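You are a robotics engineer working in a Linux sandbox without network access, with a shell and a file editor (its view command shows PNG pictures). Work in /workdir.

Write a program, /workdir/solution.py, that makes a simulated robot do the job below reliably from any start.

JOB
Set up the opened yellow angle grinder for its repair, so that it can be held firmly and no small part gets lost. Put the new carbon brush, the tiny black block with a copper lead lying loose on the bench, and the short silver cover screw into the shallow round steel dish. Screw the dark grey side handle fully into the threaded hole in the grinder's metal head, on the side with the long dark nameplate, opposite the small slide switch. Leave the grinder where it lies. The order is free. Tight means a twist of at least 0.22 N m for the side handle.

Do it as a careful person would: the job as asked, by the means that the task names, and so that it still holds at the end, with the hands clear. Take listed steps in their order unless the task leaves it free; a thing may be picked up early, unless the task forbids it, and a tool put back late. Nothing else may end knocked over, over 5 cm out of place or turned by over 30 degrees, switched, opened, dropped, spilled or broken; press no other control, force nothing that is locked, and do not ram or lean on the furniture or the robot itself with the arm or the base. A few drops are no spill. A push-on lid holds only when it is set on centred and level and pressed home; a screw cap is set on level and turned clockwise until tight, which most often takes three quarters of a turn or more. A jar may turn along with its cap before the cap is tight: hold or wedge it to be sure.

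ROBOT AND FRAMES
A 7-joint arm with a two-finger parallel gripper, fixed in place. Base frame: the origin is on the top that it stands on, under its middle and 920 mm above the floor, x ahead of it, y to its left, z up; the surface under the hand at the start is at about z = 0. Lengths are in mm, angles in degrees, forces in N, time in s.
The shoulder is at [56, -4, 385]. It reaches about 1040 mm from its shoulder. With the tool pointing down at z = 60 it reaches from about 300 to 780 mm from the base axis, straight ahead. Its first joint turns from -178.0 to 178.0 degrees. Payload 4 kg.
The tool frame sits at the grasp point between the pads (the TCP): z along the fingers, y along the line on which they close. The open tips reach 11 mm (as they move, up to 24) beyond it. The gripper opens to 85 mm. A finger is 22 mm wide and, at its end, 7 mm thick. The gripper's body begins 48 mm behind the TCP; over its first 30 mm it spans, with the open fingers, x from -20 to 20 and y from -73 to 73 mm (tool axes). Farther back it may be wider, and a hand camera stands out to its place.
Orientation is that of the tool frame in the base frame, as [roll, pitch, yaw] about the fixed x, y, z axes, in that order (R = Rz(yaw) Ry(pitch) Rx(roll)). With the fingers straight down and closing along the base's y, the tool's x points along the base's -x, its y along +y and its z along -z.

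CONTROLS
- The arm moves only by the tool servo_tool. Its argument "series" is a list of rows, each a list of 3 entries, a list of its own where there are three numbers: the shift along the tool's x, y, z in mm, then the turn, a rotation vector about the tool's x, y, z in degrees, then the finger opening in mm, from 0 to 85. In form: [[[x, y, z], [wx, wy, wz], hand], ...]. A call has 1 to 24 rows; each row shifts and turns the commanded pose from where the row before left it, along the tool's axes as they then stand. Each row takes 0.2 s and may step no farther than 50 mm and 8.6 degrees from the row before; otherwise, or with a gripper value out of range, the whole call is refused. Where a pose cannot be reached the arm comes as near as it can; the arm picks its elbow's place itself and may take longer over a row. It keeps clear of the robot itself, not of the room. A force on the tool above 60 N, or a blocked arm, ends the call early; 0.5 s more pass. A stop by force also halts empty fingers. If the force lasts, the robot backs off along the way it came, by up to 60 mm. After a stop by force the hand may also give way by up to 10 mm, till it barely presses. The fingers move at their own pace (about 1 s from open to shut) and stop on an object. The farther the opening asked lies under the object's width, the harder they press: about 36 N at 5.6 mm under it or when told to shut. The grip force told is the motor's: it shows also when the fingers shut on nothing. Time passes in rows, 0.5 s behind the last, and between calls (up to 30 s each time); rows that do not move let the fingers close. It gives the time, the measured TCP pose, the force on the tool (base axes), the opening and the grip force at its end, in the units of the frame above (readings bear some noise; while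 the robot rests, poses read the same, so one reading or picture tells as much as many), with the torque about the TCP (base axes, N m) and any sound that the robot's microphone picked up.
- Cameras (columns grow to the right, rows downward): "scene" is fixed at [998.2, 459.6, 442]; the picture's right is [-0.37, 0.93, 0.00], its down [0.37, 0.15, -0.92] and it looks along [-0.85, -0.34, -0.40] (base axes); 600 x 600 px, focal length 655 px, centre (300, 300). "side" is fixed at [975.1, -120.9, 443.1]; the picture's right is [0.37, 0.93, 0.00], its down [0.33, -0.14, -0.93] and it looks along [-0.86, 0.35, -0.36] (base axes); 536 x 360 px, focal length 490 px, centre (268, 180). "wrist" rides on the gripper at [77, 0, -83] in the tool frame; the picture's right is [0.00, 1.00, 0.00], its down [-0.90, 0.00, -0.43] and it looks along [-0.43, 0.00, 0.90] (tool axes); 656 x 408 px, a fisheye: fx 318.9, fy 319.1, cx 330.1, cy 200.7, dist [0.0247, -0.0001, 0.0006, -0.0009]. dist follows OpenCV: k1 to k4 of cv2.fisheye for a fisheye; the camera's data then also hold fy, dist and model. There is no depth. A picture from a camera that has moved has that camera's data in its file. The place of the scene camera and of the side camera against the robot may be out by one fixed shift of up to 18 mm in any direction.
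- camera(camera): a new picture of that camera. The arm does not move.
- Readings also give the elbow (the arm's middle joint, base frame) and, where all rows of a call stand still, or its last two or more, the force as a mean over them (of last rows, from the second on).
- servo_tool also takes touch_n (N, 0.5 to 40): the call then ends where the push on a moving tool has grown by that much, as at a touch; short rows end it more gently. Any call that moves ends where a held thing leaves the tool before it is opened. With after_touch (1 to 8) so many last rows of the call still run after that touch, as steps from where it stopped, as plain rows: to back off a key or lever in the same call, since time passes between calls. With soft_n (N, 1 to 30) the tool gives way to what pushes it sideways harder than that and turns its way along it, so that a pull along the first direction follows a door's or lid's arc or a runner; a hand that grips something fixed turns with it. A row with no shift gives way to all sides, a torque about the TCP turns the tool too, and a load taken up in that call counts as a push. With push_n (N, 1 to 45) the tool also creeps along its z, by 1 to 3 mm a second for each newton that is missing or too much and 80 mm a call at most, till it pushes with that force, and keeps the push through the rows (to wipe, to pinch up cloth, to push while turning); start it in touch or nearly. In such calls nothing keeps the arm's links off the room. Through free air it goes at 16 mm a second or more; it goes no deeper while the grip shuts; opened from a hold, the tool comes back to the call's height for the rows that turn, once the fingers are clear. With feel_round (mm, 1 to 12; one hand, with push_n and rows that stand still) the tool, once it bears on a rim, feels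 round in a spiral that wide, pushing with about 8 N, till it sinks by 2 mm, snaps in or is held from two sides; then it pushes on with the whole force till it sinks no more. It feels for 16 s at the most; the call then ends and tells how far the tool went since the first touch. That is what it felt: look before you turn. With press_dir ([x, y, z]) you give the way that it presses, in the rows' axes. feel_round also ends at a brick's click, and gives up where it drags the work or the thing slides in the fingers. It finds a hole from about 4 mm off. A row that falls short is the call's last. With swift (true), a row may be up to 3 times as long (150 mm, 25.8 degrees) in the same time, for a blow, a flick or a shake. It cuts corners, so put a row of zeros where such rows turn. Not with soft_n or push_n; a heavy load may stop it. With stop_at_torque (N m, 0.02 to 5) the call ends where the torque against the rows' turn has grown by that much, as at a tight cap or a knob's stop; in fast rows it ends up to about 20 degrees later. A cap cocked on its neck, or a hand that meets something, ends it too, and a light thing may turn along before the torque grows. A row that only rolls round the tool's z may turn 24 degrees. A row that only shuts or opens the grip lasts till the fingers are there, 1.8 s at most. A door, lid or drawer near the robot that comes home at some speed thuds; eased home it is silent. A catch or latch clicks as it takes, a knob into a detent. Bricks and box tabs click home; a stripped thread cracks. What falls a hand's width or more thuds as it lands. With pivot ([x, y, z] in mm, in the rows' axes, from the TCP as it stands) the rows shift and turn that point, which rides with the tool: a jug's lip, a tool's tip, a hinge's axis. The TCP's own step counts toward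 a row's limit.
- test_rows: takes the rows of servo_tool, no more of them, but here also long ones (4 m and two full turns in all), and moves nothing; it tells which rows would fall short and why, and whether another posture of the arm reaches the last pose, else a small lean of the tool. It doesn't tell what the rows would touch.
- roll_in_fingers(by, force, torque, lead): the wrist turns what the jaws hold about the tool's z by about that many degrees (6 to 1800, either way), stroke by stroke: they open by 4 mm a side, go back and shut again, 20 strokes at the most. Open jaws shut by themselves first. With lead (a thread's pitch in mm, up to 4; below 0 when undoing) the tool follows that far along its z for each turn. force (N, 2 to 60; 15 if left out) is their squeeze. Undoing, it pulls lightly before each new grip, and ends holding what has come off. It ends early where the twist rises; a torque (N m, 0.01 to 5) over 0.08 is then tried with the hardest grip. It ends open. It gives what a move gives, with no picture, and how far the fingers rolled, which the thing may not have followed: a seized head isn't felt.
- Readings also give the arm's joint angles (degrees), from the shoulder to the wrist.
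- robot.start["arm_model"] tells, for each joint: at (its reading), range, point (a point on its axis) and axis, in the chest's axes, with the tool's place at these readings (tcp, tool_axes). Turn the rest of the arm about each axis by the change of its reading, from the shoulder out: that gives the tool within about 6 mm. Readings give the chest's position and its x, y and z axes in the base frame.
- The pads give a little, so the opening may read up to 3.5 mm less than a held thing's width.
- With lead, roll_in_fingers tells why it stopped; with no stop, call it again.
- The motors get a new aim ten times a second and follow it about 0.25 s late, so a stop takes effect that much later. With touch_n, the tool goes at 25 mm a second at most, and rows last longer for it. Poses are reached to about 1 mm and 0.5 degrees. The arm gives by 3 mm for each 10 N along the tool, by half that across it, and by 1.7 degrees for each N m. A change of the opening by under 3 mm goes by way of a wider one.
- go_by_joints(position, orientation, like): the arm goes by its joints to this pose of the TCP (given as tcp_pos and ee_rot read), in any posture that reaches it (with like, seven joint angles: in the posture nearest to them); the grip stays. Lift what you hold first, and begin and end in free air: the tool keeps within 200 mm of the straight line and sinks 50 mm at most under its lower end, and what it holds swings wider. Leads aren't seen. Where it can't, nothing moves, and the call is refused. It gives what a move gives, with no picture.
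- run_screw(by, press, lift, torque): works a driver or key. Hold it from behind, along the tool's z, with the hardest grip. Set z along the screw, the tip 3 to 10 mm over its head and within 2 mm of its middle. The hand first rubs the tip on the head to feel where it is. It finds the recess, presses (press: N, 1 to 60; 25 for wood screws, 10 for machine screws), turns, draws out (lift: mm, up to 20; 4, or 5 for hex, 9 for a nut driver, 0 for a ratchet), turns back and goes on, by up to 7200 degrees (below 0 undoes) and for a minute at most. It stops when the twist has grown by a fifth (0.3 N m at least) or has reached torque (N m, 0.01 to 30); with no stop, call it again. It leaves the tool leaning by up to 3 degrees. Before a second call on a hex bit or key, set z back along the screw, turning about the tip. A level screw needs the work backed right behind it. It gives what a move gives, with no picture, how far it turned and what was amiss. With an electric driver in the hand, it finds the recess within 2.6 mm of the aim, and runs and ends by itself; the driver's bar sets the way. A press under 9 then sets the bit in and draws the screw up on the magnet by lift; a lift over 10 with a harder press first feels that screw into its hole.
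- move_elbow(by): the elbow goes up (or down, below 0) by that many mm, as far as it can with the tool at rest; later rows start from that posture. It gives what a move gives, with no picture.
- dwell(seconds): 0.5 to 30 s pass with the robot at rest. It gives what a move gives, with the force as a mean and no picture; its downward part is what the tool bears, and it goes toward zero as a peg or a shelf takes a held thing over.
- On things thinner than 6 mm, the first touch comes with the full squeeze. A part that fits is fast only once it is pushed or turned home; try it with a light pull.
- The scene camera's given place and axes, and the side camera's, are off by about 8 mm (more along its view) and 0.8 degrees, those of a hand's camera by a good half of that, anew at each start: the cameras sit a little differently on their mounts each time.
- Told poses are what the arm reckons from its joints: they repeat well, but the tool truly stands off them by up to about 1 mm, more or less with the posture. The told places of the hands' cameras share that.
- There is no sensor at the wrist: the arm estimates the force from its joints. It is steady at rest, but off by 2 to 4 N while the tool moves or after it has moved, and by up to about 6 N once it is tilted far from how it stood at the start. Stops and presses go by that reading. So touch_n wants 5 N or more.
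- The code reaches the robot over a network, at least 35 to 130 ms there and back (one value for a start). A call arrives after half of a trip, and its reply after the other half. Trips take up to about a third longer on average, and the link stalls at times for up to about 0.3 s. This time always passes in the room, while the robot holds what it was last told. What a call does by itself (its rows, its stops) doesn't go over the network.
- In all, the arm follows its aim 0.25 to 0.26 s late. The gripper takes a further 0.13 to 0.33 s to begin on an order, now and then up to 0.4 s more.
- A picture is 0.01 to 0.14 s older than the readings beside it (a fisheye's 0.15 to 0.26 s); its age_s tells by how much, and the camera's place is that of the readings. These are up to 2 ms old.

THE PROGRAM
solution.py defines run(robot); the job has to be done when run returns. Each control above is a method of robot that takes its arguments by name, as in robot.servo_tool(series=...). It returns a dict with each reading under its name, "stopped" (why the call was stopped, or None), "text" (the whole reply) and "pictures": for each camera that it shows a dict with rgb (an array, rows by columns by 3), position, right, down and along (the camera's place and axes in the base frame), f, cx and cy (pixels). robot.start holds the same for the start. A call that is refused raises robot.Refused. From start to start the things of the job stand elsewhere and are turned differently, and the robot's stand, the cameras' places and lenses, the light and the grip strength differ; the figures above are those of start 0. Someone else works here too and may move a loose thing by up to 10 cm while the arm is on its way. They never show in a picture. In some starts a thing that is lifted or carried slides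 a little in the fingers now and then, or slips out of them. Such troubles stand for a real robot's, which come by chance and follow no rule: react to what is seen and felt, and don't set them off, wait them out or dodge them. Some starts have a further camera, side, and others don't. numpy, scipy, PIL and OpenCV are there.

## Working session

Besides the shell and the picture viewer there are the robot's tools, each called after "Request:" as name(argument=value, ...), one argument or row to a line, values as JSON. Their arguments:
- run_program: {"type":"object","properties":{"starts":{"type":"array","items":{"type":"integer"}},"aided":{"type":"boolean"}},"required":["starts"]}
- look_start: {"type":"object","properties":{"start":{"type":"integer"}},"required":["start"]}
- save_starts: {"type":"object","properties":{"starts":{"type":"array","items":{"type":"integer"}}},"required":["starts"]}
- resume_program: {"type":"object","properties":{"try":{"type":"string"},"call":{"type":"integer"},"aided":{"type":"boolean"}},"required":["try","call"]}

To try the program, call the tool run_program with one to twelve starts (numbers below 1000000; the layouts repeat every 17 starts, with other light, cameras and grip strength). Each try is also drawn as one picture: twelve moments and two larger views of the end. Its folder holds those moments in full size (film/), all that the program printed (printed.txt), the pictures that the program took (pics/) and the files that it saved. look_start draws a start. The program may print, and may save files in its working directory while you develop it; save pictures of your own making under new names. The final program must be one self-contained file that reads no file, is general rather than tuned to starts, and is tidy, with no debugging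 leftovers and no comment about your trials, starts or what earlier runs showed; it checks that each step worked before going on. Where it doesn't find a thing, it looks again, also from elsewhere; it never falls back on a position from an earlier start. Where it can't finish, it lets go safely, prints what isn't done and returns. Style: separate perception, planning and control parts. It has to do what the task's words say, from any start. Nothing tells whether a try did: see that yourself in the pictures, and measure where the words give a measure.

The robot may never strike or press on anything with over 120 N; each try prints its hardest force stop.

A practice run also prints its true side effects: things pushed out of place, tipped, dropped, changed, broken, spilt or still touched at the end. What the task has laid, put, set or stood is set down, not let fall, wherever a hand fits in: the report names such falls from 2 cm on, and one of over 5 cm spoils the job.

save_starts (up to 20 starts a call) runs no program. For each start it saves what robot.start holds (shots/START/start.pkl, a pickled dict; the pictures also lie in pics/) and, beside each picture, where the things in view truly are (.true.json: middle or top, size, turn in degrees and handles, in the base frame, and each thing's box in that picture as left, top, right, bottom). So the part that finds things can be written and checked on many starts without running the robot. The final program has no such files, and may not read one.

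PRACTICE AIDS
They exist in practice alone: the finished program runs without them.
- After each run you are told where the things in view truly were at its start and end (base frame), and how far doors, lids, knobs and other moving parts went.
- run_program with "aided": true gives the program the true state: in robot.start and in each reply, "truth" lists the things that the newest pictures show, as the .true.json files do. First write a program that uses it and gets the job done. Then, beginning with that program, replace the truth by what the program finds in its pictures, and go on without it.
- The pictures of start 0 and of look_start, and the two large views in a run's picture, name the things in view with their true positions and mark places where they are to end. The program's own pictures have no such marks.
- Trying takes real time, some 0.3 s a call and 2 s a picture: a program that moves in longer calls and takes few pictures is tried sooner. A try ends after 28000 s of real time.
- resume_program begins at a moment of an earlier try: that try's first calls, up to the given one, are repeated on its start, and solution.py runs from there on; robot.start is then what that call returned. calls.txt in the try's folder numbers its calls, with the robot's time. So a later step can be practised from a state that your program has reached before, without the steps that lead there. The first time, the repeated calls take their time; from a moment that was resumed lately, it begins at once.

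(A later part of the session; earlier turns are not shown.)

```bash
cd /workdir; cut -c1-220 runs/012_start1/log.txt | sed 's/  */ /g' | head -120
```

```text
[9 20s #3] bare 59 [0, 0, 0, 0, 0, 0, 0, 0, 0, 1, 1, 2, 4, 6, 9, 13, 17, 20, 21, 22, 20, 17, 14, 10, 7]
[19 42s #8] calib [ 1. 2.94 -1.92 -0.17 0.04 0.04] 7234 0.16 [0.13 0.23 0.14 0.06 0.04 0.03]
[19 42s #8] guesses find_grinder [14514.75 14121. 12422.25 11088. 9033.75 8646.75 0. 0. 0. ]
[21 53s #9] grinder [466.27 12.68 50. ] -133.58
[23 55s #10] grinder [479.96 28.44 50. ] -134.49
[25 57s #11] grinder [478.06 26.83 50. ] -134.36
[25 57s #11] guesses find_handle [0.66 0.66 0.56 0.46 0.41 0.37 0.33 0.3 0.24]
[27 66s #12] handle 0.8 [339.62 97.85 21. ] -44.5
[27 66s #12] guesses find_dish [0.77 0.63 0.57 0.4 0.31 0.29 0.26 0.25 0.25]
[29 72s #13] dish 0.72 [193.45 376.19 0. ]
[33 76s #15] sharp [ -7.2 -60.4 1.57] [-33.6 -50.8 1.24] [ 50. -34.8 1.2] [-60.4 8.4 1.15]
[33 76s #15] carbon brush [555.04 308.94 0. ] 1.0 1.0
[33 76s #15] carbon brush [459.14 -56.46 0. ] 0.48 0.2
[33 76s #15] pinch [544.73 309.06 0. ] 125.7 -54.3
[38 88s #16] touched [545.2 309.6 23.4]
[40 90s #16] gripped 14.4 [544.9 309.6 25.8] [ 1.22 -0.43 -0.67]
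[43 96s #17] overdish 0.61 [192.17 375.43 0. ] 14.4
[45 102s #17] set [177.7 394.9 39.6]
[47 104s #17] TRUTH new carbon brush [177.0, 394.0, 17.0] 157.0 90
[51 110s #18] dish 0.74 [193.01 376.05 0. ]
[55 114s #20] sharp [-14.4 11.2 3.02] [ -8.4 -60.4 1.39] [-32.4 -51.6 1.27] [-60. 9.6 1.16]
[57 116s #21] dish 0.75 [192.96 375.19 0. ]
[61 120s #23] sharp [-14.4 12.8 2.92] [ -4.8 -60.8 1.64] [-27.2 -54.4 1.17] [ 26. -54. 1.07]
[61 120s #23] cover screw [366.74 51.34 0. ] 0.49 0.48
[61 120s #23] cover screw [382.14 34.54 0. ] 0.58 0.32
[61 120s #23] cover screw [518.64 234.04 0. ] 1.0 1.0
[61 120s #23] cover screw [384.24 -28.46 0. ] 0.46 0.4
[61 120s #23] cover screw [459.14 -56.46 0. ] 0.48 0.07
[61 120s #23] pinch [516.04 235.54 0. ] 150.0 -30.0
[65 131s #24] touched [516.4 235.4 23.5]
[67 133s #24] gripped 7.2 [515.8 234.7 25.3] [ 1.32 -1.27 -1.49]
[69 138s #25] overdish 0.57 [191.68 374.54 0. ] 7.2
[71 143s #25] set [217.3 379.3 39.2]
[73 145s #25] TRUTH cover screw [216.0, 375.0, 17.0] 163.0 82
[77 151s #26] dish 0.75 [192.75 375.98 0. ]
[81 156s #28] sharp [-13.6 10.8 2.84] [ -3.2 -60.8 1.64] [24.8 3.2 1.31] [-60. 10. 1.22]
[81 156s #28] FAILED putting the cover screw into the dish it is not seen in the dish
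[86 160s #29] dish 0.73 [193.49 375.29 0. ]
[90 164s #31] sharp [-14.8 12.4 2.83] [ -4.8 -60.8 1.7] [24. 4.8 1.58] [-37.6 -48. 1.19]
[99 185s #35] cover screw [114.68 309.44 0. ] 0.77 0.16
[165 335s #66] cover screw [436.17 -47.7 0. ] 0.1 0.32
[165 335s #66] cover screw [490.07 -32.3 0. ] 0.85 0.17
[165 335s #66] cover screw [477.47 -41.4 0. ] 0.4 0.97
[165 335s #66] cover screw [ 497.07 -121.9 0. ] 0.64 0.05
[165 335s #66] cover screw [ 275.87 -116.3 0. ] 0.36 0.63
[165 335s #66] FAILED putting the cover screw into the dish the fingers can't get at it
[169 342s #67] dish 0.71 [192.25 376.15 0. ]
[173 347s #69] sharp [-13.2 10.8 2.83] [25.6 3.6 1.57] [ -8.4 -60.4 1.54] [-58.4 -17.6 1.33]
[192 390s #78] cover screw [384.33 -36.52 0. ] 0.09 0.44
[211 433s #87] cover screw [477.47 -41.4 0. ] 0.54 1.0
[211 433s #87] cover screw [ 499.17 -121.9 0. ] 0.4 0.08
[211 433s #87] cover screw [ 277.27 -117. 0. ] 0.34 0.68
[211 433s #87] FAILED putting the cover screw into the dish the fingers can't get at it
[215 440s #88] dish 0.72 [192.67 375.04 0. ]
[219 444s #90] sharp [-14.4 12.8 2.89] [ -2.4 -60.8 1.8] [25.2 4.8 1.55] [-48. -37.6 1.32]
[238 488s #99] cover screw [385.03 -37.22 0. ] 0.09 0.39
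[257 531s #108] cover screw [490.77 -32.3 0. ] 0.85 0.07
[257 531s #108] cover screw [477.47 -41.4 0. ] 0.41 1.0
[257 531s #108] cover screw [ 498.47 -121.9 0. ] 0.61 0.06
[257 531s #108] cover screw [ 277.97 -117. 0. ] 0.15 0.53
[257 531s #108] FAILED putting the cover screw into the dish the fingers can't get at it
[261 538s #109] dish 0.73 [193.15 375.89 0. ]
[265 543s #111] sharp [-14. 10.8 2.86] [ -4. -60.8 1.77] [24.8 4. 1.29] [ 50. -34.4 1.15]
[275 566s #116] cover screw [ 275.67 -118.93 0. ] 0.11 0.92
[284 586s #120] cover screw [384.33 -36.52 0. ] 0.12 0.35
[284 586s #120] cover screw [ 268.83 -117.72 0. ] 0.69 0.97
[284 586s #120] FAILED putting the cover screw into the dish the fingers can't get at it
[288 593s #121] dish 0.72 [192.92 376.29 0. ]
[292 597s #123] sharp [-13.6 11.2 2.85] [ -4. -60.8 1.61] [24.4 3.6 1.6] [-60. 10. 1.13]
[293 603s #123] >> servo_tool ['out of reach, approached as far as the arm can: row 8 (row 8: joint 4 at its end (1 is at the shoulder); short by 17.0 mm and 7.0 degrees)'] [271.1, 264.1, 146.6] 85.2
[293 603s #123] FAILED putting the cover screw into the dish a pose was out of reach
[297 609s #124] grinder [478.22 27.07 50. ] -134.39
[302 621s #126] hole [478.04 -22.85 58.2 ] [-0.3 0.5 0.2] 0.63
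[305 628s #127] handle 0.82 [340.01 97.5 21. ] -44.5
[307 634s #128] hover 0.76 [340. 98.56 21. ] -44.5
[309 640s #128] gripped 31.7 [-0.94 0.59 0.1 ] [ 0.27 -1.58 1.34]
[317 655s #131] aim [478.26 -23.34 58.3 ] [-0.5 0.2 0.1] 0.59
[317 655s #131] held 1 [ 0. -0. -0.] [59. -0. -0.] [-0. 0. -0.]
[319 658s #131] push -8 0.4 [-8.34 -0.15 0.5 ] [ 0.06 0.07 -1.83]
[320 659s #131] push -7 1.87 [-7.77 0.27 0. ] [-0.69 0.07 -2.36]
[321 660s #131] push -6 1.74 [-6.14 0.18 0.6 ] [-1.46 0.04 -2.65]
[322 661s #131] push -5 2.58 [-5.66 -0.6 -0.2 ] [-1.55 0.07 -1.99]
[323 662s #131] push -4 2.26 [-4.73 0.3 -0.7 ] [-1.12 0.61 -2.3 ]
[324 664s #131] push -3 1.72 [-3.1 0.22 0.1 ] [-1.59 0.52 -2.57]
[325 665s #131] push -2 1.96 [-2.26 -0.5 -0.3 ] [-1.56 0.6 -1.73]
[326 666s #131] push -1 1.59 [-1.48 -0.01 0. ] [-0.81 0.44 -1.04]
[327 667s #131] push 0 1.65 [-0.56 -0.38 -0.4 ] [-0.86 0.03 -1.15]
[328 668s #131] push 1 1.41 [ 0.71 -0.81 0. ] [-0.99 -0.19 -2.1 ]
[329 669s #131] push 2 0.96 [ 1.71 0.17 -0.2 ] [-0.51 -0.41 -2.9 ]
[330 671s #131] push 3 1.7 [ 2.54 -0.69 -0.5 ] [-0.98 -0.41 -2.49]
[331 672s #131] push 4 2.36 [ 3.33 -0.49 0.4 ] [-1.28 0.42 -2.24]
[332 673s #131] push 5 3.99 [ 4.1 -0.74 0.1 ] [-2.69 -0.16 -1.36]
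[333 674s #131] push 6 3.15 [ 5.52 -0.3 -0.2 ] [-2.45 0.08 -1.21]
[334 675s #131] push 7 5.66 [ 5.58 -0.4 -0.21] [-3.53 0.62 -1.18]
[334 675s #131] peck 0 0 7
[337 676s #131] swing (-45, 45)
[339 680s #131] push 3.0 0.42 [ 2.72 -0.4 -0.28] [-0.04 -2.04 -3.72]
[340 681s #131] push 4.0 1.74 [ 3.37 0.26 -0.6 ] [-0.79 -1.77 -3.31]
[341 682s #131] push 5.0 3.89 [4.44 0.22 0.3 ] [-3. -1.44 -3.66]
[342 683s #131] push 6.0 5.74 [5.01 0.22 0.61] [-4.32 -0.92 -1.97]
[343 684s #131] push 7.0 7.13 [5.43 0.1 0.71] [-4.81 -0.76 -2.04]
[344 685s #131] push 8.0 8.79 [5.93 0.45 0.81] [-5.7 -0.3 -1.27]
[345 687s #131] push 9.0 9.57 [6.26 0.57 0.67] [-5.48 -0.56 -2.1 ]
[346 688s #131] push 10.0 11.0 [6.68 0.59 0.57] [-6.01 -0.37 -2.19]
[350 692s #132] TRUTH angle grinder [522.0, 67.0, 39.0] 132.0 99
[351 692s #133] pull 10.0 0.5 [-0.53 -2.89 0.3 ]
[353 694s #133] >> servo_tool ['heard: thud'] [521.4, -59.6, 62.7] 50.4
[354 698s #133] >> servo_tool ['heard: thud'] [515.6, -65.2, 62.7] 50.4
[355 699s #133] FAILED screwing in the side handle the fingers missed the handle
[364 714s #135] grinder [476.99 26.75 50. ] -137.84
[370 729s #135] FAILED screwing in the side handle the fingers missed the handle
[379 744s #137] grinder [476.95 26.79 50. ] -137.84
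[385 759s #137] FAILED screwing in the side handle the fingers missed the handle
[394 774s #139] grinder [477.16 26.72 50. ] -137.86
[400 789s #139] FAILED screwing in the side handle the fingers missed the handle
[409 804s #141] grinder [477.22 26.6 50. ] -137.84
[415 819s #141] FAILED screwing in the side handle the fingers missed the handle
[424 834s #143] grinder [477.14 26.79 50. ] -137.82
[430 849s #143] FAILED screwing in the side handle the fingers missed the handle
[436 856s #144] END
```

```bash
cd /workdir && ls && ls runs && wc -l src/* && cat src/a_head.py src/b_view.py
```

```text
dev
pics
runs
shots
solution.py
src
start0
002_start0
003_start0
004_start0
005_start0
006_start0
007_start0
008_start0
009_start12
009_start14
010_start12
010_start14
010_start4
010_start8
011_start0
012_start1
012_start14
  105 src/a_head.py
  198 src/b_view.py
  179 src/c_parts.py
  183 src/d_tool.py
  166 src/e_plan.py
   99 src/f_arm.py
  125 src/g_scout.py
  332 src/h_job.py
 1387 total
"""Set up the angle grinder for its repair.

The carbon brush and the cover screw go into the steel dish, and the side
handle is screwed into the grinder's head. Lengths are in mm, angles in degrees.
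"""
from dataclasses import dataclass
from itertools import combinations, product

import cv2
import numpy as np
from scipy import ndimage
from scipy.optimize import least_squares
from scipy.spatial.transform import Rotation

# ------------------------------------------------------------------ geometry

UP = np.array([0.0, 0.0, 1.0])


class Failure(Exception):
    """A step of the job could not be done."""


class NotFound(Failure):
    """A thing was looked for everywhere, so that trying again is of no use."""


def unit(v):
    return v / np.linalg.norm(v, axis=-1, keepdims=True)


def wrap(angle, period=360.0):
    return (angle + period / 2) % period - period / 2


def turn(rotvec):
    return Rotation.from_rotvec(np.asarray(rotvec, float), degrees=True).as_matrix()


def rotvec(matrix):
    return Rotation.from_matrix(matrix).as_rotvec(degrees=True)


def level(angle):
    """The horizontal unit vector with that heading."""
    return np.array([np.cos(np.radians(angle)), np.sin(np.radians(angle)), 0.0])


def heading(v):
    return np.degrees(np.arctan2(v[1], v[0]))


def at_height(p, z):
    return np.array([p[0], p[1], z], float)


def apart(p, q):
    """Horizontal distance."""
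    return np.hypot(p[0] - q[0], p[1] - q[1])


def frame_along(axis):
    """Columns: the axis, the level direction to its left, and the one above it."""
    left = unit(np.cross(UP, axis))
    return np.column_stack([axis, left, np.cross(axis, left)])


@dataclass
class Pose:
    p: np.ndarray
    R: np.ndarray

    def __matmul__(self, other):
        return Pose(self.point(other.p), self.R @ other.R)

    def inverse(self):
        return Pose(-self.R.T @ self.p, self.R.T)

    def point(self, local):
        return self.p + np.asarray(local, float) @ self.R.T

    def local(self, point):
        return (np.asarray(point, float) - self.p) @ self.R

    def shifted(self, by):
        """Shifted along the base axes."""
        return Pose(self.p + by, self.R)

    def moved(self, shift=(0, 0, 0), rotation=(0, 0, 0)):
        """Shifted along its own axes, then turned about them."""
        return Pose(self.point(shift), self.R @ turn(rotation))

    def nudged(self, change):
        return self.moved(change[:3], change[3:])

    @property
    def axis(self):
        return self.R[:, 0]


def lying(p, angle):
    """A level pose whose x axis has that heading."""
    return Pose(np.asarray(p, float), frame_along(level(angle)))


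# ------------------------------------------------------- perception: cameras


class HandCamera:
    """The fisheye on the gripper: its told mount, the error of that, and its colour cast."""

    def __init__(self, told_mount):
        self.told_mount = told_mount
        self.error = np.zeros(6)
        self.bench_warmth = None

    @property
    def mount(self):
        return self.told_mount.nudged(self.error)


def told_pose(picture):
    axes = np.column_stack([picture[name] for name in ("right", "down", "along")])
    return Pose(np.array(picture["position"], float), Rotation.from_matrix(axes).as_matrix())


class View:
    """A picture of the hand camera, with the geometry that belongs to it."""

    def __init__(self, picture, camera, opening):
        self.camera = camera
        self.told = told_pose(picture)
        self.slack = np.zeros(6)
        self.log = np.log(np.asarray(picture["rgb"], np.float32) + 8)
        self.focal = np.array([picture["f"], picture.get("fy", picture["f"])])
        self.centre = np.array([picture["cx"], picture["cy"]]) - 0.5
        self.angles = np.linspace(0, 1.6, 400)
        self.radii = self.angles * np.polyval([*picture["dist"][::-1], 1], self.angles ** 2)
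        self.clear = self._unobstructed(opening)

    @property
    def pose(self):
        return self.told.nudged(self.camera.error + self.slack)

    @property
    def tool(self):
        return self.told @ self.camera.told_mount.inverse()

    def project(self, points):
        q = self.pose.local(points)
        off_axis = np.hypot(q[..., 0], q[..., 1]) + 1e-9
        radius = np.interp(np.arctan2(off_axis, q[..., 2]), self.angles, self.radii)
        return q[..., :2] * (radius / off_axis)[..., None] * self.focal + self.centre

    def on_level(self, pixels, z):
        """Where the pixels' rays meet the horizontal plane at that height."""
        q = (pixels - self.centre) / self.focal
        radius = np.hypot(q[..., :1], q[..., 1:]) + 1e-9
        angle = np.interp(radius, self.radii, self.angles)
        pose = self.pose
        rays = np.concatenate([q * np.sin(angle) / radius, np.cos(angle)], -1) @ pose.R.T
        return pose.p + rays * (z - pose.p[2]) / rays[..., 2:]

    def sample(self, pixels):
        """Log colours at a 2-D array of pixels, and which of them show the room."""
        pixels = np.ascontiguousarray(pixels, np.float32)
        colours = cv2.remap(self.log, pixels, None, cv2.INTER_CUBIC,
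                            borderMode=cv2.BORDER_REPLICATE)
        return colours, cv2.remap(self.clear, pixels, None, cv2.INTER_NEAREST) > 0

    def _unobstructed(self, opening):
        rows, cols = self.log.shape[:2]
        clear = np.zeros((rows, cols), np.uint8)
        cv2.circle(clear, tuple(map(int, self.centre)), int(1.08 * self.focal[0]), 1, -1)
        clear[[0, 1, -2, -1]] = clear[:, [0, 1, -2, -1]] = 0
        pad, tip = opening / 2 - 5, 30 - 13 * (opening / 85) ** 2
        for side in (-1, 1):
            finger = (-16, 16), (side * pad, side * (pad + 24)), (-30, tip)
            links = (-24, 24), (side * (pad - 12), side * (pad + 46)), (-80, tip - 44)
            for box in finger, links:
                pixels = self.project(self.tool.point(list(product(*box))))
                cv2.fillConvexPoly(clear, cv2.convexHull(pixels.astype(np.int32)), 0)
        clear[-22:] = 0
        return clear


class Grid:
    """Square cells on a plane; columns run along the frame's x, rows along its y."""

    def __init__(self, frame, half, scale):
        self.frame, self.scale = frame, scale
        self.middle = int(half / scale)

    @property
    def points(self):
        return self.point(np.indices((2 * self.middle + 1,) * 2)[::-1].transpose(1, 2, 0))

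    def point(self, cells):
        flat = (np.asarray(cells, float) - self.middle) * self.scale
        return self.frame.p + flat @ self.frame.R[:, :2].T

    def read(self, image, points):
        cells = self.frame.local(points)[..., 1::-1] / self.scale + self.middle
        values = ndimage.map_coordinates(image, cells.reshape(-1, 2).T, order=1, mode="nearest")
        return values.reshape(cells.shape[:-1])

    def blur(self, image, width):
        return cv2.GaussianBlur(np.float32(image), (0, 0), width / self.scale)

    def detail(self, image, fine, coarse):
        return self.blur(image, fine) - self.blur(image, coarse)

    def disc(self, radius):
        return cv2.getStructuringElement(cv2.MORPH_ELLIPSE, (2 * round(radius / self.scale) + 1,) * 2)

    def peaks(self, image, spacing, least):
        """The image's local maxima above that value, highest first."""
        tops = ndimage.maximum_filter(image, 2 * round(spacing / self.scale) + 1)
        rows, cols = np.nonzero((image == tops) & (image > least))
        order = np.argsort(-image[rows, cols])
        return self.point(np.column_stack([cols, rows])[order])


class Plan(Grid):
    """A view redrawn to scale on a plane."""

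    def __init__(self, view, frame, half, scale):
        super().__init__(frame, half, scale)
        self.log, self.seen = view.sample(view.project(self.points))
        self.grey = self.log.mean(-1)


def peak_offset(before, peak, after):
    """Where the parabola through three samples has its top."""
    return 0.5 * (before - after) / np.minimum(before - 2 * peak + after, -1e-9)


def match_grain(first, second, reach):
    """Pairs of points at which two plans show the same piece of bench."""
    size, slack = 32, int(reach / first.scale)
    a, b = (np.clip(plan.detail(plan.grey, plan.scale, 5 * plan.scale), -0.1, 0.1)
            for plan in (first, second))
    corners = range(slack, len(a) - size - slack, 24)
    pairs = []
    for row, col in product(corners, corners):
        patch = np.s_[row:row + size, col:col + size]
        if not (first.seen[patch].all() and second.seen[patch].all()):
            continue
        if np.ptp(first.log[patch], axis=(0, 1)).max() > 1.3:
            continue
        area = b[row - slack:row + size + slack, col - slack:col + size + slack]
        score = cv2.matchTemplate(area, a[patch], cv2.TM_CCOEFF_NORMED)
        _, best, _, (x, y) = cv2.minMaxLoc(score)
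        if best > 0.6 and 0 < x < 2 * slack and 0 < y < 2 * slack:
            cell = np.array([col, row]) + (size - 1) / 2
            shift = [x - slack + peak_offset(*score[y, x - 1:x + 2]),
                     y - slack + peak_offset(*score[y - 1:y + 2, x])]
            pairs.append([first.point(cell), second.point(cell + shift)])
    return np.array(pairs).reshape(-1, 2, 3)


def barest_spot(views, spots):
    """The spot with the most bare bench round it: there, neighbouring views match."""
    plans = [Plan(view, lying(np.mean(spots, 0), 0), 480, 1.6) for view in views]
    bare = np.concatenate([match_grain(a, b, 16)[:, 0] for a, b in zip(plans, plans[1:])])
    DEBUG("bare", len(bare), [int(np.exp(-(apart(bare.T, spot) / 170) ** 2).sum()) for spot in spots])
    return max(spots, key=lambda spot: np.exp(-(apart(bare.T, spot) / 170) ** 2).sum())


def robust_step(misfit, spread, noise):
    """The unknowns that best cancel a nearly linear misfit, outliers aside, and what is left."""
    start = misfit(0 * spread)
    slopes = np.column_stack([(misfit(0.1 * step) - start) / 0.1 for step in np.diag(spread)])
    left = start
    for scale in noise * np.geomspace(30, 1, 14):
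        weighted = slopes.T / (scale ** 2 + left ** 2)
        solution = -np.linalg.solve(weighted @ slopes + np.eye(len(spread)), weighted @ start)
        left = start + slopes @ solution
    return solution * spread, left


def calibrate(camera, views, spot):
    """Find the mount's error: with it, all views agree on the bench's grain round the spot."""
    spread = np.repeat([5, 0.5] + [0.2, 0.03] * len(views), 3)
    for reach in (24, 4):
        plans = [Plan(view, lying(spot, 0), 200, 0.8) for view in views]
        matches = []
        for i, j in combinations(range(len(views)), 2):
            pairs = match_grain(plans[i], plans[j], reach)
            matches.append((views[i], views[i].project(pairs[:, 0]),
                            views[j], views[j].project(pairs[:, 1])))
        so_far = camera.error

        def misfit(change):
            camera.error = so_far + change[:6]
            for view, slack in zip(views, change[6:].reshape(-1, 6)):
                view.slack = slack
            return np.concatenate([b.project(a.on_level(pa, 0)) - pb
                                   for a, pa, b, pb in matches]).ravel()

        gaps = np.abs(misfit(robust_step(misfit, spread, 0.3)[0]))
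    DEBUG("calib", camera.error, len(gaps), np.median(gaps), np.std([v.slack for v in views], 0))
    return len(gaps) > 100 and np.median(gaps) < 0.6
```

```bash
cd /workdir && cat src/c_parts.py
```

```text
# ------------------------------------------- perception: small parts and dish

COMPASS = np.arange(0, 360, 10.0)
AROUND = np.array([level(angle) for angle in COMPASS])
DISH_RIM_RADIUS, DISH_RIM_HEIGHT = 74.3, 42.0
DISH_FLOOR_RADIUS, DISH_FLOOR_HEIGHT = 63.0, 14.0


def warmth(log):
    """Low for grey things, middling for the wooden bench, high for yellow and brass."""
    return log[..., 0] - log[..., 2]


def ramp(value, bad, good):
    return np.clip((value - bad) / (good - bad), 0, 1)


def rings(centre, radii):
    """Points by radius and compass direction."""
    return centre + np.multiply.outer(radii, AROUND)


def strips(centre, radii, offsets):
    """Points by radius, sideways offset and compass direction."""
    return rings(centre, radii)[:, None] + np.multiply.outer(offsets, np.cross(UP, AROUND))


def long_axis(points):
    return np.linalg.eigh(np.cov(points.T))[1][:, -1]


class BenchMap(Grid):
    """Several views merged. They agree on the flat bench; where they don't, something lies."""

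    def __init__(self, views, centre, half):
        super().__init__(lying(at_height(centre, 0), 0), half, 0.7)
        weights, grains, warmths, glints = [], [], [], []
        for view in views:
            flat = Plan(view, self.frame, half, self.scale)
            raised = Plan(view, self.frame.shifted(4 * UP), half, self.scale)
            sight = view.pose.p - self.points
            sharpness = sight[..., 2] / np.linalg.norm(sight, axis=-1) ** 3 * 250 ** 2
            seen = cv2.erode(np.uint8(flat.seen & raised.seen), self.disc(7))
            weights.append(np.float32(sharpness * seen + 1e-6))
            seamless = cv2.morphologyEx(self.blur(flat.grey, 0.6), cv2.MORPH_CLOSE, self.disc(3))
            grains.append(self.detail(seamless, 0.5, 4))
            warmths.append(self.blur(warmth(raised.log), 1) - view.camera.bench_warmth)
            glints.append(self.detail(raised.log[..., 2], 1, 4))

        def mean(layers):
            return np.average(layers, 0, weights)

        self.covered = np.sort(weights, 0)[-2] > 0.12
        self.relief = np.sqrt(self.blur(mean((grains - mean(grains)) ** 2), 2))
        self.warmth = mean(warmths)
        self.glint = mean(glints)

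    def specks(self):
        """Small things with bench round them: place, how free they lie, the bench's warmth."""
        for spot in self.peaks(self.relief * self.covered, 8, 0.05):
            relief = self.read(self.relief, rings(spot, np.arange(0, 30, 2)))
            around, stalk = np.percentile(relief[10:13], 75), relief.min(0).max()
            ground = np.median(self.read(self.warmth, rings(spot, [16, 20, 24])))
            free = (ramp(around / relief[0, 0], 0.5, 0.2) * ramp(stalk / relief[0, 0], 0.6, 0.25)
                    * ramp(abs(ground), 0.16, 0.1))
            if free:
                yield spot, free, ground

    def clutter(self, points):
        return ramp(self.read(self.relief, points), 0.03, 0.1).mean()


@dataclass
class Sighting:
    """A small part: its pose (x along its length) and its most striking spot."""
    pose: Pose
    mark: np.ndarray
    score: float


class Brush:
    """A grey block with a brass tab off one corner."""
    name = "carbon brush"
    widths = 3.5, 22

    @staticmethod
    def match(bench, spot, ground):
        def coolness(radii):
            return ground - bench.read(bench.warmth, strips(spot, radii, [-2, 0, 2])).mean((0, 1))

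        tab = bench.read(bench.warmth, rings(spot, [0, 1, 2, 3])).max() - ground
        block, beyond = coolness([11, 13, 15]), coolness([22, 24, 26])
        way = block.argmax()
        score = (ramp(tab, 0.1, 0.22) * ramp(block[way], 0.02, 0.09)
                 * ramp(np.minimum(block, beyond).max(), 0.15, 0.07))
        near = Grid(lying(spot + 12 * AROUND[way], 0), 10, 0.7).points.reshape(-1, 3)
        coolest = near[np.argsort(bench.read(bench.warmth, near))[:180]]
        middle = 0.7 * coolest.mean(0) + 0.3 * spot
        return Sighting(lying(middle, heading(long_axis(coolest))), spot, score)

    @staticmethod
    def marks(plan):
        return plan.peaks(plan.detail(warmth(plan.log), 1, 7) * plan.seen, 4, 0.12)


class Screw:
    """A glinting head with a short, thin, grey shank."""
    name = "cover screw"
    widths = 1.5, 19

    @staticmethod
    def match(bench, spot, ground):
        glint = bench.read(bench.glint, rings(spot, [0, 1, 2, 3])).max()
        brass = bench.read(bench.warmth, rings(spot, np.arange(18))).max() - ground
        left, middle, right = bench.read(
            bench.warmth, strips(spot, np.arange(3, 12), [-4.5, 0, 4.5])).mean(0)
        shank = np.minimum(left, right) - middle
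        long = bench.read(bench.warmth, strips(spot, np.arange(5, 26, 2), [-2, 0, 2])).mean((0, 1))
        score = (ramp(glint, 0.1, 0.3) * ramp(brass, 0.26, 0.16)
                 * ramp(shank.max(), 0, 0.05) * ramp(ground - long.min(), 0.14, 0.07))
        way = shank.argmax()
        return Sighting(lying(spot + 3 * AROUND[way], COMPASS[way]), spot, score)

    @staticmethod
    def marks(plan):
        return plan.peaks(plan.detail(plan.log[..., 2], 1.2, 5) * plan.seen, 2, 0.2)


def find_part(kind, bench, ruled_out):
    """The likeliest sighting of a part of that kind, or None."""
    best, best_score = None, 0.25
    for spot, free, ground in bench.specks():
        sighting = kind.match(bench, spot, ground)
        DEBUG(*[kind.name, spot, free, sighting.score] * int(sighting.score * free > 0.03))
        if sighting.score * free > best_score and not ruled_out(spot):
            best, best_score = sighting, sighting.score * free
    return best


def still_lies(kind, sighting, view):
    return len(kind.marks(Plan(view, lying(at_height(sighting.mark, 4), 0), 7, 0.3))) > 0


def find_dish(view):
    """How well the view shows the dish's two circles (0 to 1), and their centre."""
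    floor, rim = (Plan(view, lying(at_height(view.pose.p, z), 0), 1.6 * view.pose.p[2], 1.25)
                  for z in (DISH_FLOOR_HEIGHT, DISH_RIM_HEIGHT))
    offsets = Grid(lying(0 * UP, 0), DISH_RIM_RADIUS + 4, rim.scale).points + 1e-6

    def round_circle(image, radius, factor=1):
        ring = np.exp(-((np.linalg.norm(offsets, axis=-1) - radius) / 1.5) ** 2)
        return cv2.filter2D(np.float32(image), -1, ring * factor / ring.sum(),
                            borderType=cv2.BORDER_CONSTANT)

    slopes = np.gradient(floor.blur(floor.grey, 1.25))[::-1]
    steepness = np.hypot(*slopes) + 0.03
    edge = sum(round_circle(-slopes[k] / steepness * floor.seen, DISH_FLOOR_RADIUS,
                            unit(offsets)[..., k]) for k in (0, 1))
    edge /= np.maximum(round_circle(floor.seen, DISH_FLOOR_RADIUS), 0.55)
    line = round_circle(np.clip(rim.detail(rim.grey, 0.6, 2.5) / 0.08, -1, 1) * rim.seen,
                        DISH_RIM_RADIUS)
    line /= np.maximum(round_circle(rim.seen, DISH_RIM_RADIUS), 0.55)
    _, best, _, cell = cv2.minMaxLoc((edge + line) / 2)
    return best, at_height(rim.point(cell), 0)


def things_in_dish(views, dish):
    """Where parts lie in the dish: unlike what its floor mirrors, they are sharp in all views."""
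    frame, sharpness = lying(at_height(dish, DISH_FLOOR_HEIGHT + 3), 0), []
    for view in views:
        plan = Plan(view, frame, DISH_FLOOR_RADIUS + 5, 0.4)
        corners = cv2.cornerMinEigenVal(plan.detail(plan.grey, 0.5, 1.1), 21)
        sharpness.append(np.sqrt(plan.blur(corners.clip(0), 2)) * plan.seen)
    inside = np.linalg.norm(plan.points - frame.p, axis=-1) < DISH_FLOOR_RADIUS - 2
    sharp = np.min(sharpness, 0) * inside
    DEBUG("sharp", *[np.append(p[:2] - dish[:2], plan.read(sharp, p) * 100) for p in plan.peaks(sharp, 14, 0)[:4]])
    return plan.peaks(sharp, 14, 0.028)
```

```bash
cd /workdir && cat src/d_tool.py src/e_plan.py
```

```text
# --------------------------------------------- perception: grinder and handle

GRINDER_AXIS_HEIGHT = 50.0
HOLE_FROM_COLLAR = np.array([35.3, 34.5, 8.0])
BORE_RADIUS = 3.7
HANDLE_PROFILE = np.array([(-59, 17), (-56, 21), (-50, 21), (-42, 14.3), (-4, 16.8),
                           (28, 14), (37, 21), (44, 21)])
HANDLE_RADIUS = 21.0
STUD_TIP, STUD_LENGTH = 59.0, 13.0


def yellowness(plan, camera):
    not_red = ramp(plan.log[..., 0] - plan.log[..., 1], 0.85, 0.7)
    return ramp(warmth(plan.log) - camera.bench_warmth, 0.25, 0.65) * not_red * plan.seen


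def find_grinder(view):
    """The yellow housing's area, and the pose of its collar with x toward the metal head."""
    plan = Plan(view, lying(at_height(view.pose.p, GRINDER_AXIS_HEIGHT), 0), 450, 1.5)
    yellow = cv2.morphologyEx(np.uint8(yellowness(plan, view.camera) > 0.7),
                              cv2.MORPH_CLOSE, plan.disc(7))
    labels, count = ndimage.label(cv2.morphologyEx(yellow, cv2.MORPH_OPEN, plan.disc(7)))
    best = 0, None
    for label in range(1, count + 1):
        points = plan.point(np.argwhere(labels == label)[:, ::-1])
        middle, area = points.mean(0), len(points) * plan.scale ** 2
        axis = long_axis(points)
        along = (points - middle) @ axis
        if 140 < np.ptp(along) < 270 and 40 < area / np.ptp(along) < 100 and area > best[0]:
            if (along < along.min() + 35).sum() > (along > along.max() - 35).sum():
                axis, along = -axis, -along
            best = area, lying(middle + axis * along.max(), heading(axis))
    return best


def refine_grinder(view, collar):
    """Centre the pose between the housing's two edges in a view from straight above."""
    plan = Plan(view, collar, 125, 0.5)
    yellow = yellowness(plan, view.camera)
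    along, inward = np.arange(-105, -6.0), np.arange(46, 18, -0.25)

    def extent(side):
        lines = np.stack(np.broadcast_arrays(along[:, None], side * inward, 0), -1)
        return np.maximum.accumulate(plan.read(yellow, collar.point(lines)), 1).sum(1) * 0.25

    left, right = extent(1), extent(-1)
    whole = (left > 6) & (right > 6)
    if whole.sum() < 50:
        return None
    middles = ((left - right) / 2)[whole]
    (slope, offset), _ = robust_step(lambda line: np.polyval(line, along[whole]) - middles,
                                     np.array([0.1, 10]), 0.3)
    spine = collar.point(np.outer(np.arange(-15, 15, 0.25), [1, 0, 0]) + [0, offset, 0])
    front = plan.read(yellow, spine).sum() * 0.25 - 15
    return collar.moved([front, offset, 0], [0, 0, np.degrees(slope)])


def switch_side(view, collar):
    """1 if the blue-grey slide switch stands out on the housing's left, else -1."""
    def blueness(side):
        return -np.percentile(warmth(Plan(view, collar.moved([-72, 36 * side, 0]), 20, 1).log), 5)

    return max((1, -1), key=blueness)


def nameplate_length(view, collar, side):
    """The length of the dark patch on that flank of the housing."""
    flank = collar.moved([-75, 28 * side, -10], [0, -9, 0]).moved(rotation=[90, 0, 0])
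    plan = Plan(view, flank, 45, 1)
    dark = np.uint8((yellowness(plan, view.camera) < 0.5) & plan.seen)
    return (dark[plan.middle - 12:plan.middle + 13].sum(0) > 8).sum() * plan.scale


def bore_contrast(view, centres, outward):
    """How much darker than its ring a bore at each of these places is, left and right."""
    sideways = unit(np.cross(outward, view.pose.p - centres.mean(0)))
    upward = np.cross(outward, sideways)
    contrasts = []
    for side in (-1, 1):
        angles = np.radians(np.linspace(-45, 45, 9))[:, None]
        spokes = side * np.cos(angles) * sideways + np.sin(angles) * upward
        (inner, _), (outer, seen) = (
            view.sample(view.project(centres[:, None] + spokes * (BORE_RADIUS + step)))
            for step in (-0.55, 0.55))
        contrasts.append((np.tanh((outer - inner).mean(-1) / 0.6) * seen).mean(1))
    return np.sqrt(np.prod(np.maximum(contrasts, 1e-4), 0))


def find_hole(views, guess, reach):
    """The hole's mouth (x pointing in) within that reach of the guess, and its contrast."""
    hole = guess
    for span, step in (np.array(reach, float), 0.5), (np.minimum(reach, 0.8), 0.1):
        centres = hole.point(list(product(*(np.arange(-s, s + 0.01, step) for s in span))))
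        scores = np.prod([bore_contrast(view, centres, -hole.axis) for view in views], 0)
        hole = Pose(centres[scores.argmax()], hole.R)
    return hole, scores.max() ** (1 / len(views))


def find_handle(view, near=None):
    """How well the view shows the handle on the bench, and its pose with x toward the stud."""
    if near is None:
        frame = lying(at_height(view.pose.p, HANDLE_RADIUS), 0)
        plan, angles = Plan(view, frame, 1.2 * view.pose.p[2], 2), COMPASS
    else:
        plan, angles = Plan(view, near, 90, 0.75), np.arange(-12, 12.1, 1.5)
    tint = plan.blur(warmth(plan.log), 1) - view.camera.bench_warmth
    shade = plan.grey - np.median(plan.grey)
    grey = ramp(tint, -0.06, -0.17) * ramp(tint, -0.5, -0.38) * ramp(shade, 0.75, 0.5)
    grey = np.float32(np.where(plan.seen, grey, 0.4))
    glint = np.float32(ramp(plan.detail(plan.log[..., 2], 1, 7), 0.1, 0.5) * plan.seen)
    cells = Grid(lying(0 * UP, 0), 78, plan.scale).points
    best = -1, None
    for angle in angles:
        x, y, _ = np.moveaxis(lying(0 * UP, angle).local(cells), -1, 0)
        body = np.uint8(np.abs(y) < np.interp(x, *HANDLE_PROFILE.T, left=0, right=0))
        border = cv2.dilate(body, plan.disc(12)) - body
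        stud = (np.abs(y) < 2.5) & (x > STUD_TIP - STUD_LENGTH) & (x < STUD_TIP)
        shape = cv2.filter2D(grey, -1, body / body.sum() - border / border.sum())
        score = shape * (0.7 + 0.3 * cv2.filter2D(glint, -1, stud / stud.sum()))
        _, top, _, cell = cv2.minMaxLoc(score)
        if top > best[0]:
            best = top, lying(plan.point(cell), heading(plan.frame.axis) + angle)
    return best


def outline(profile, eye):
    """Points on the outline of a turned body as seen from the eye, and their outward normals."""
    bearing, distance = np.arctan2(eye[2], eye[1]), np.hypot(eye[1], eye[2])
    curves = [(x, radius, np.radians(np.arange(0, 360, 4))) for x, radius in profile]
    for (x0, r0), (x1, r1) in zip(profile, profile[1:]):
        cosine = (r0 + (r1 - r0) / (x1 - x0) * (eye[0] - x0)) / distance
        xs = np.arange(x0 + 0.5, x1, 1.0)
        curves += [(xs, np.interp(xs, *profile.T), bearing + side * np.arccos(cosine))
                   for side in (-1, 1) if abs(cosine) < 1]
    lines = [np.column_stack(np.broadcast_arrays(x, radius * np.cos(a), radius * np.sin(a)))
             for x, radius, a in curves]
    points = np.concatenate(lines * 2)
    normals = np.concatenate([unit(np.cross(np.gradient(line, axis=0), line - eye)) * side
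                              for side in (-1, 1) for line in lines])
    rays = points + 0.1 * normals + np.multiply.outer(np.arange(-60, 60), unit(points - eye))
    free = np.hypot(rays[..., 1], rays[..., 2]) > np.interp(rays[..., 0], *profile.T, 0, 0)
    return points[free.all(0)], normals[free.all(0)]


def fit_handle(view, guess):
    """Fit the held handle's dark outline: its pose, and the share of the outline that fits."""
    spread, change = np.array([5, 1.5, 5, 0.01, 5, 1.5]), np.zeros(6)
    for reach in (24, 16, 8, 4, 3):
        pose = guess.nudged(change)
        points, normals = outline(HANDLE_PROFILE, pose.local(view.pose.p))
        pixels = view.project(pose.point(points))
        outward = unit(view.project(pose.point(points + 0.1 * normals)) - pixels)
        steps = np.arange(-reach - 2, reach + 2.01, 0.1)
        log, seen = view.sample(pixels[:, None] + steps[:, None] * outward[:, None])
        red = np.exp(log[..., 0])
        rise = ndimage.gaussian_filter1d(red, 8, order=1)[:, 20:-20] * 10
        strength = rise / np.maximum.accumulate(red, 1)[:, :-40]
        found = strength.argmax(1)
        found = np.where(np.abs(np.arange(rise.shape[1]) - found[:, None]) < 15, rise, 0).argmax(1)
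        visible = seen[:, len(steps) // 2]
        use = visible & (strength.max(1) > 0.06)
        edges = pixels + steps[20 + found, None] * outward

        def misfit(trial):
            gaps = view.project(guess.nudged(trial).point(points[use])) - edges[use]
            return np.append((gaps * outward[use]).sum(1), 0.5 * trial / spread)

        fit = least_squares(misfit, change, loss="cauchy", f_scale=reach / 6, x_scale=spread)
        change = fit.x
    DEBUG.edges = edges[use], view.project(guess.nudged(change).point(points)), points[use], fit.fun[:-6]
    return guess.nudged(change), (np.abs(fit.fun[:-6]) < 1).sum() / max(visible.sum(), 1)


def advance_seen(before, after, hole):
    """How much nearer to the grinder's head the hand has come between two views."""
    frame = before.told.inverse() @ hole.moved([12, 0, 15])
    first, second = (Plan(view, view.told @ frame, 22, 0.25) for view in (before, after))
    a, b = (plan.detail(plan.grey, 0.3, 3) * plan.seen for plan in (first, second))
    slack = 48
    scores = cv2.matchTemplate(b, a[12:-12, slack:-slack], cv2.TM_CCOEFF_NORMED)
    return (slack - cv2.minMaxLoc(scores)[3][0]) * first.scale


# ------------------------------------------------------------------ planning

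BASE_AXIS = np.array([60.0, 0.0, 0.0])
SHOULDER = np.array([56.0, -4.0, 385.0])
SAFE_HEIGHT = 145.0
TIP_REACH = 24.0
PINCH_OPENING = 32.0
HANDLE_OPENING = 50.0
HAND_BALLS = np.array([(0, y, z, radius) for side in (-1, 1) for y, z, radius in
                       [(20 * side, 8, 13), (40 * side, -30, 20), (50 * side, -63, 22)]]
                      + [(77, y, -88, 25) for y in (-25, 25)], float)


def azimuth(p):
    return heading(p - BASE_AXIS)


def around_base(bearing, radius, z=0):
    return at_height(BASE_AXIS + radius * level(bearing), z)


def hand(angle, lean=0):
    """Fingers down and the camera toward that heading; lean tips the fingers that way too."""
    return frame_along(level(angle)) @ turn([180, 0, 0]) @ turn([0, lean, 0])


def wrist_twist(pose):
    return wrap(heading(pose.R[:, 1]) + 90 - azimuth(pose.p))


def in_reach(pose):
    wrist = np.linalg.norm(pose.point([0, 0, -310]) - SHOULDER)
    return 260 < wrist < 705 and abs(wrist_twist(pose)) < 170


def shares(length, angle, step):
    """Shares of a move, such that no row is too long or turns too far."""
    return np.linspace(0, 1, 1 + int(np.ceil(max(length / step, angle / 7.5, 1))))[1:]


def line(start, goal, step):
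    shift, rotation = goal.p - start.p, rotvec(start.R.T @ goal.R)
    return [start.shifted(shift * t).moved(rotation=rotation * t)
            for t in shares(np.linalg.norm(shift), np.linalg.norm(rotation), step)]


def arc(start, goal, step):
    """A path round the arm's base on which the wrist stays within its range."""
    a, b = (np.array([azimuth(pose.p), apart(pose.p, BASE_AXIS), pose.p[2]])
            for pose in (start, goal))
    spin = b[0] + wrist_twist(goal) - a[0] - wrist_twist(start)
    tilt = rotvec((turn(spin * UP) @ start.R).T @ goal.R)
    length = np.linalg.norm((b - a) * [np.radians(max(a[1], b[1])), 1, 1])
    return [Pose(around_base(*(a + (b - a) * t)), turn(spin * t * UP) @ start.R @ turn(tilt * t))
            for t in shares(length, abs(spin) + np.linalg.norm(tilt), step)]


def hop(start, goal, height, step):
    """Up to that height at least, across, and down to the goal."""
    up, over = (Pose(at_height(pose.p, max(pose.p[2], height)), pose.R) for pose in (start, goal))
    return line(start, up, step) + [up] + arc(up, over, step) + [over] + line(over, goal, step)


def viewpoint(camera, eye, angle, lean):
    R = hand(angle, lean)
    return Pose(eye - R @ camera.mount.p, R)


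def looking_down(camera, target, height, angle=None):
    """A pose with the target in the free middle of the picture, from as steeply as possible."""
    angle = azimuth(target) if angle is None else angle
    for slant in (0, 10, -10, 20, -20, 30, 40):
        eye = at_height(target, height) + level(angle) * height * np.tan(np.radians(slant))
        pose = viewpoint(camera, eye, angle, 18 - slant)
        if in_reach(pose):
            return pose
    raise Failure("a place to look at is out of reach")


def survey_poses(radius):
    return [Pose(around_base(bearing, radius, 310), hand(bearing, 18))
            for bearing in (-60, -20, 20, 60)]


def circling_poses(camera, spot):
    """Poses that show a spot on the bench from all sides and at several slants."""
    poses = []
    for twist, lean, height, back in ((90, 0, 235, 90), (0, 25, 255, 0), (-90, 0, 235, 90),
                                      (-90, 40, 265, -60), (0, -5, 300, 150)):
        angle = azimuth(spot) + twist
        poses.append(viewpoint(camera, at_height(spot, height) + back * level(angle), angle, lean))
    return list(filter(in_reach, poses))


def hole_viewpoints(camera, hole, out, up, lean, sideways):
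    return [viewpoint(camera, hole.point([-out, y, up]), heading(hole.axis), lean)
            for y in sideways]


class Obstacles:
    """The tall things of the job, as balls."""

    def __init__(self, collar, dish, handle):
        balls = [(*p, 5) for p in rings(at_height(dish, DISH_RIM_HEIGHT - 5), DISH_RIM_RADIUS - 3)]
        if collar is not None:
            balls += [(*collar.point([x, 0, 0.15 * min(x, 0)]), 45 + 0.11 * min(x, 0))
                      for x in range(-180, 81, 20)]
        if handle is not None:
            balls += [(*handle.point([x, 0, 0]), HANDLE_RADIUS) for x in range(-45, 46, 15)]
        self.balls = np.array(balls)

    def cover(self, spot, margin=0):
        return (apart(self.balls.T, spot) < self.balls[:, 3] + margin).any()

    def clearance(self, pose):
        gaps = np.linalg.norm(pose.point(HAND_BALLS[:, :3])[:, None] - self.balls[:, :3], axis=-1)
        return (gaps - HAND_BALLS[:, 3:] - self.balls[:, 3]).min()

    def carrying_height(self, start, goal):
        """The goal's height if the hand clears everything on the way there, else a safe one."""
        path = arc(Pose(at_height(start.p, goal.p[2]), start.R), goal, 15)
        return goal.p[2] if min(map(self.clearance, path)) > 12 else SAFE_HEIGHT


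def pinch_pose(part, bench, obstacles):
    """The fingertips on the bench on either side of the part, away from its neighbours."""
    prints = list(product((-11, 0, 11), (-23, -18, 18, 23), [0]))

    def cost(pose):
        askew = abs(wrap(heading(pose.axis) - heading(part.axis), 180))
        return (askew / 60 + abs(wrist_twist(pose)) / 300 + 6 * bench.clutter(pose.point(prints))
                + max(0, 8 - obstacles.clearance(pose)) / 3)

    poses = [Pose(at_height(part.p, TIP_REACH), hand(heading(part.axis) + angle))
             for angle in range(0, 360, 15)]
    poses = [pose for pose in poses if in_reach(pose) and obstacles.clearance(pose) > -6]
    if not poses:
        raise Failure("the fingers can't get at it")
    return min(poses, key=cost)


def over_dish(dish, side):
    """Above the dish's rim, on the outer half of its floor and to one side."""
    R = hand(azimuth(dish))
    for lean in (0, -8, -16):
        tips = dish + R @ [12, 21 * side, -DISH_RIM_HEIGHT - 20]
        pose = Pose(tips, hand(azimuth(dish), lean)).moved([0, 0, -TIP_REACH])
        if in_reach(pose) and in_reach(pose.shifted(-20 * UP)):
            return pose
    raise Failure("the dish is out of reach")


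def handle_grip(handle):
    """A grip across the barrel from which the camera looks at the stud."""
    for lean, along in (12, -5), (6, -12), (0, -20), (-8, -26):
        pose = Pose(handle.point([along, 0, 6]), hand(heading(handle.axis), lean))
        if in_reach(pose) and in_reach(pose.shifted(55 * UP)):
            return pose
    raise Failure("the handle is out of reach")


def stud_at(hole, held, depth, roll=0):
    """The tool's pose with the stud's tip that deep in the hole, rolled clockwise about it."""
    return hole.moved([depth - STUD_TIP, 0, 0], [roll, 0, 0]) @ held.inverse()
```

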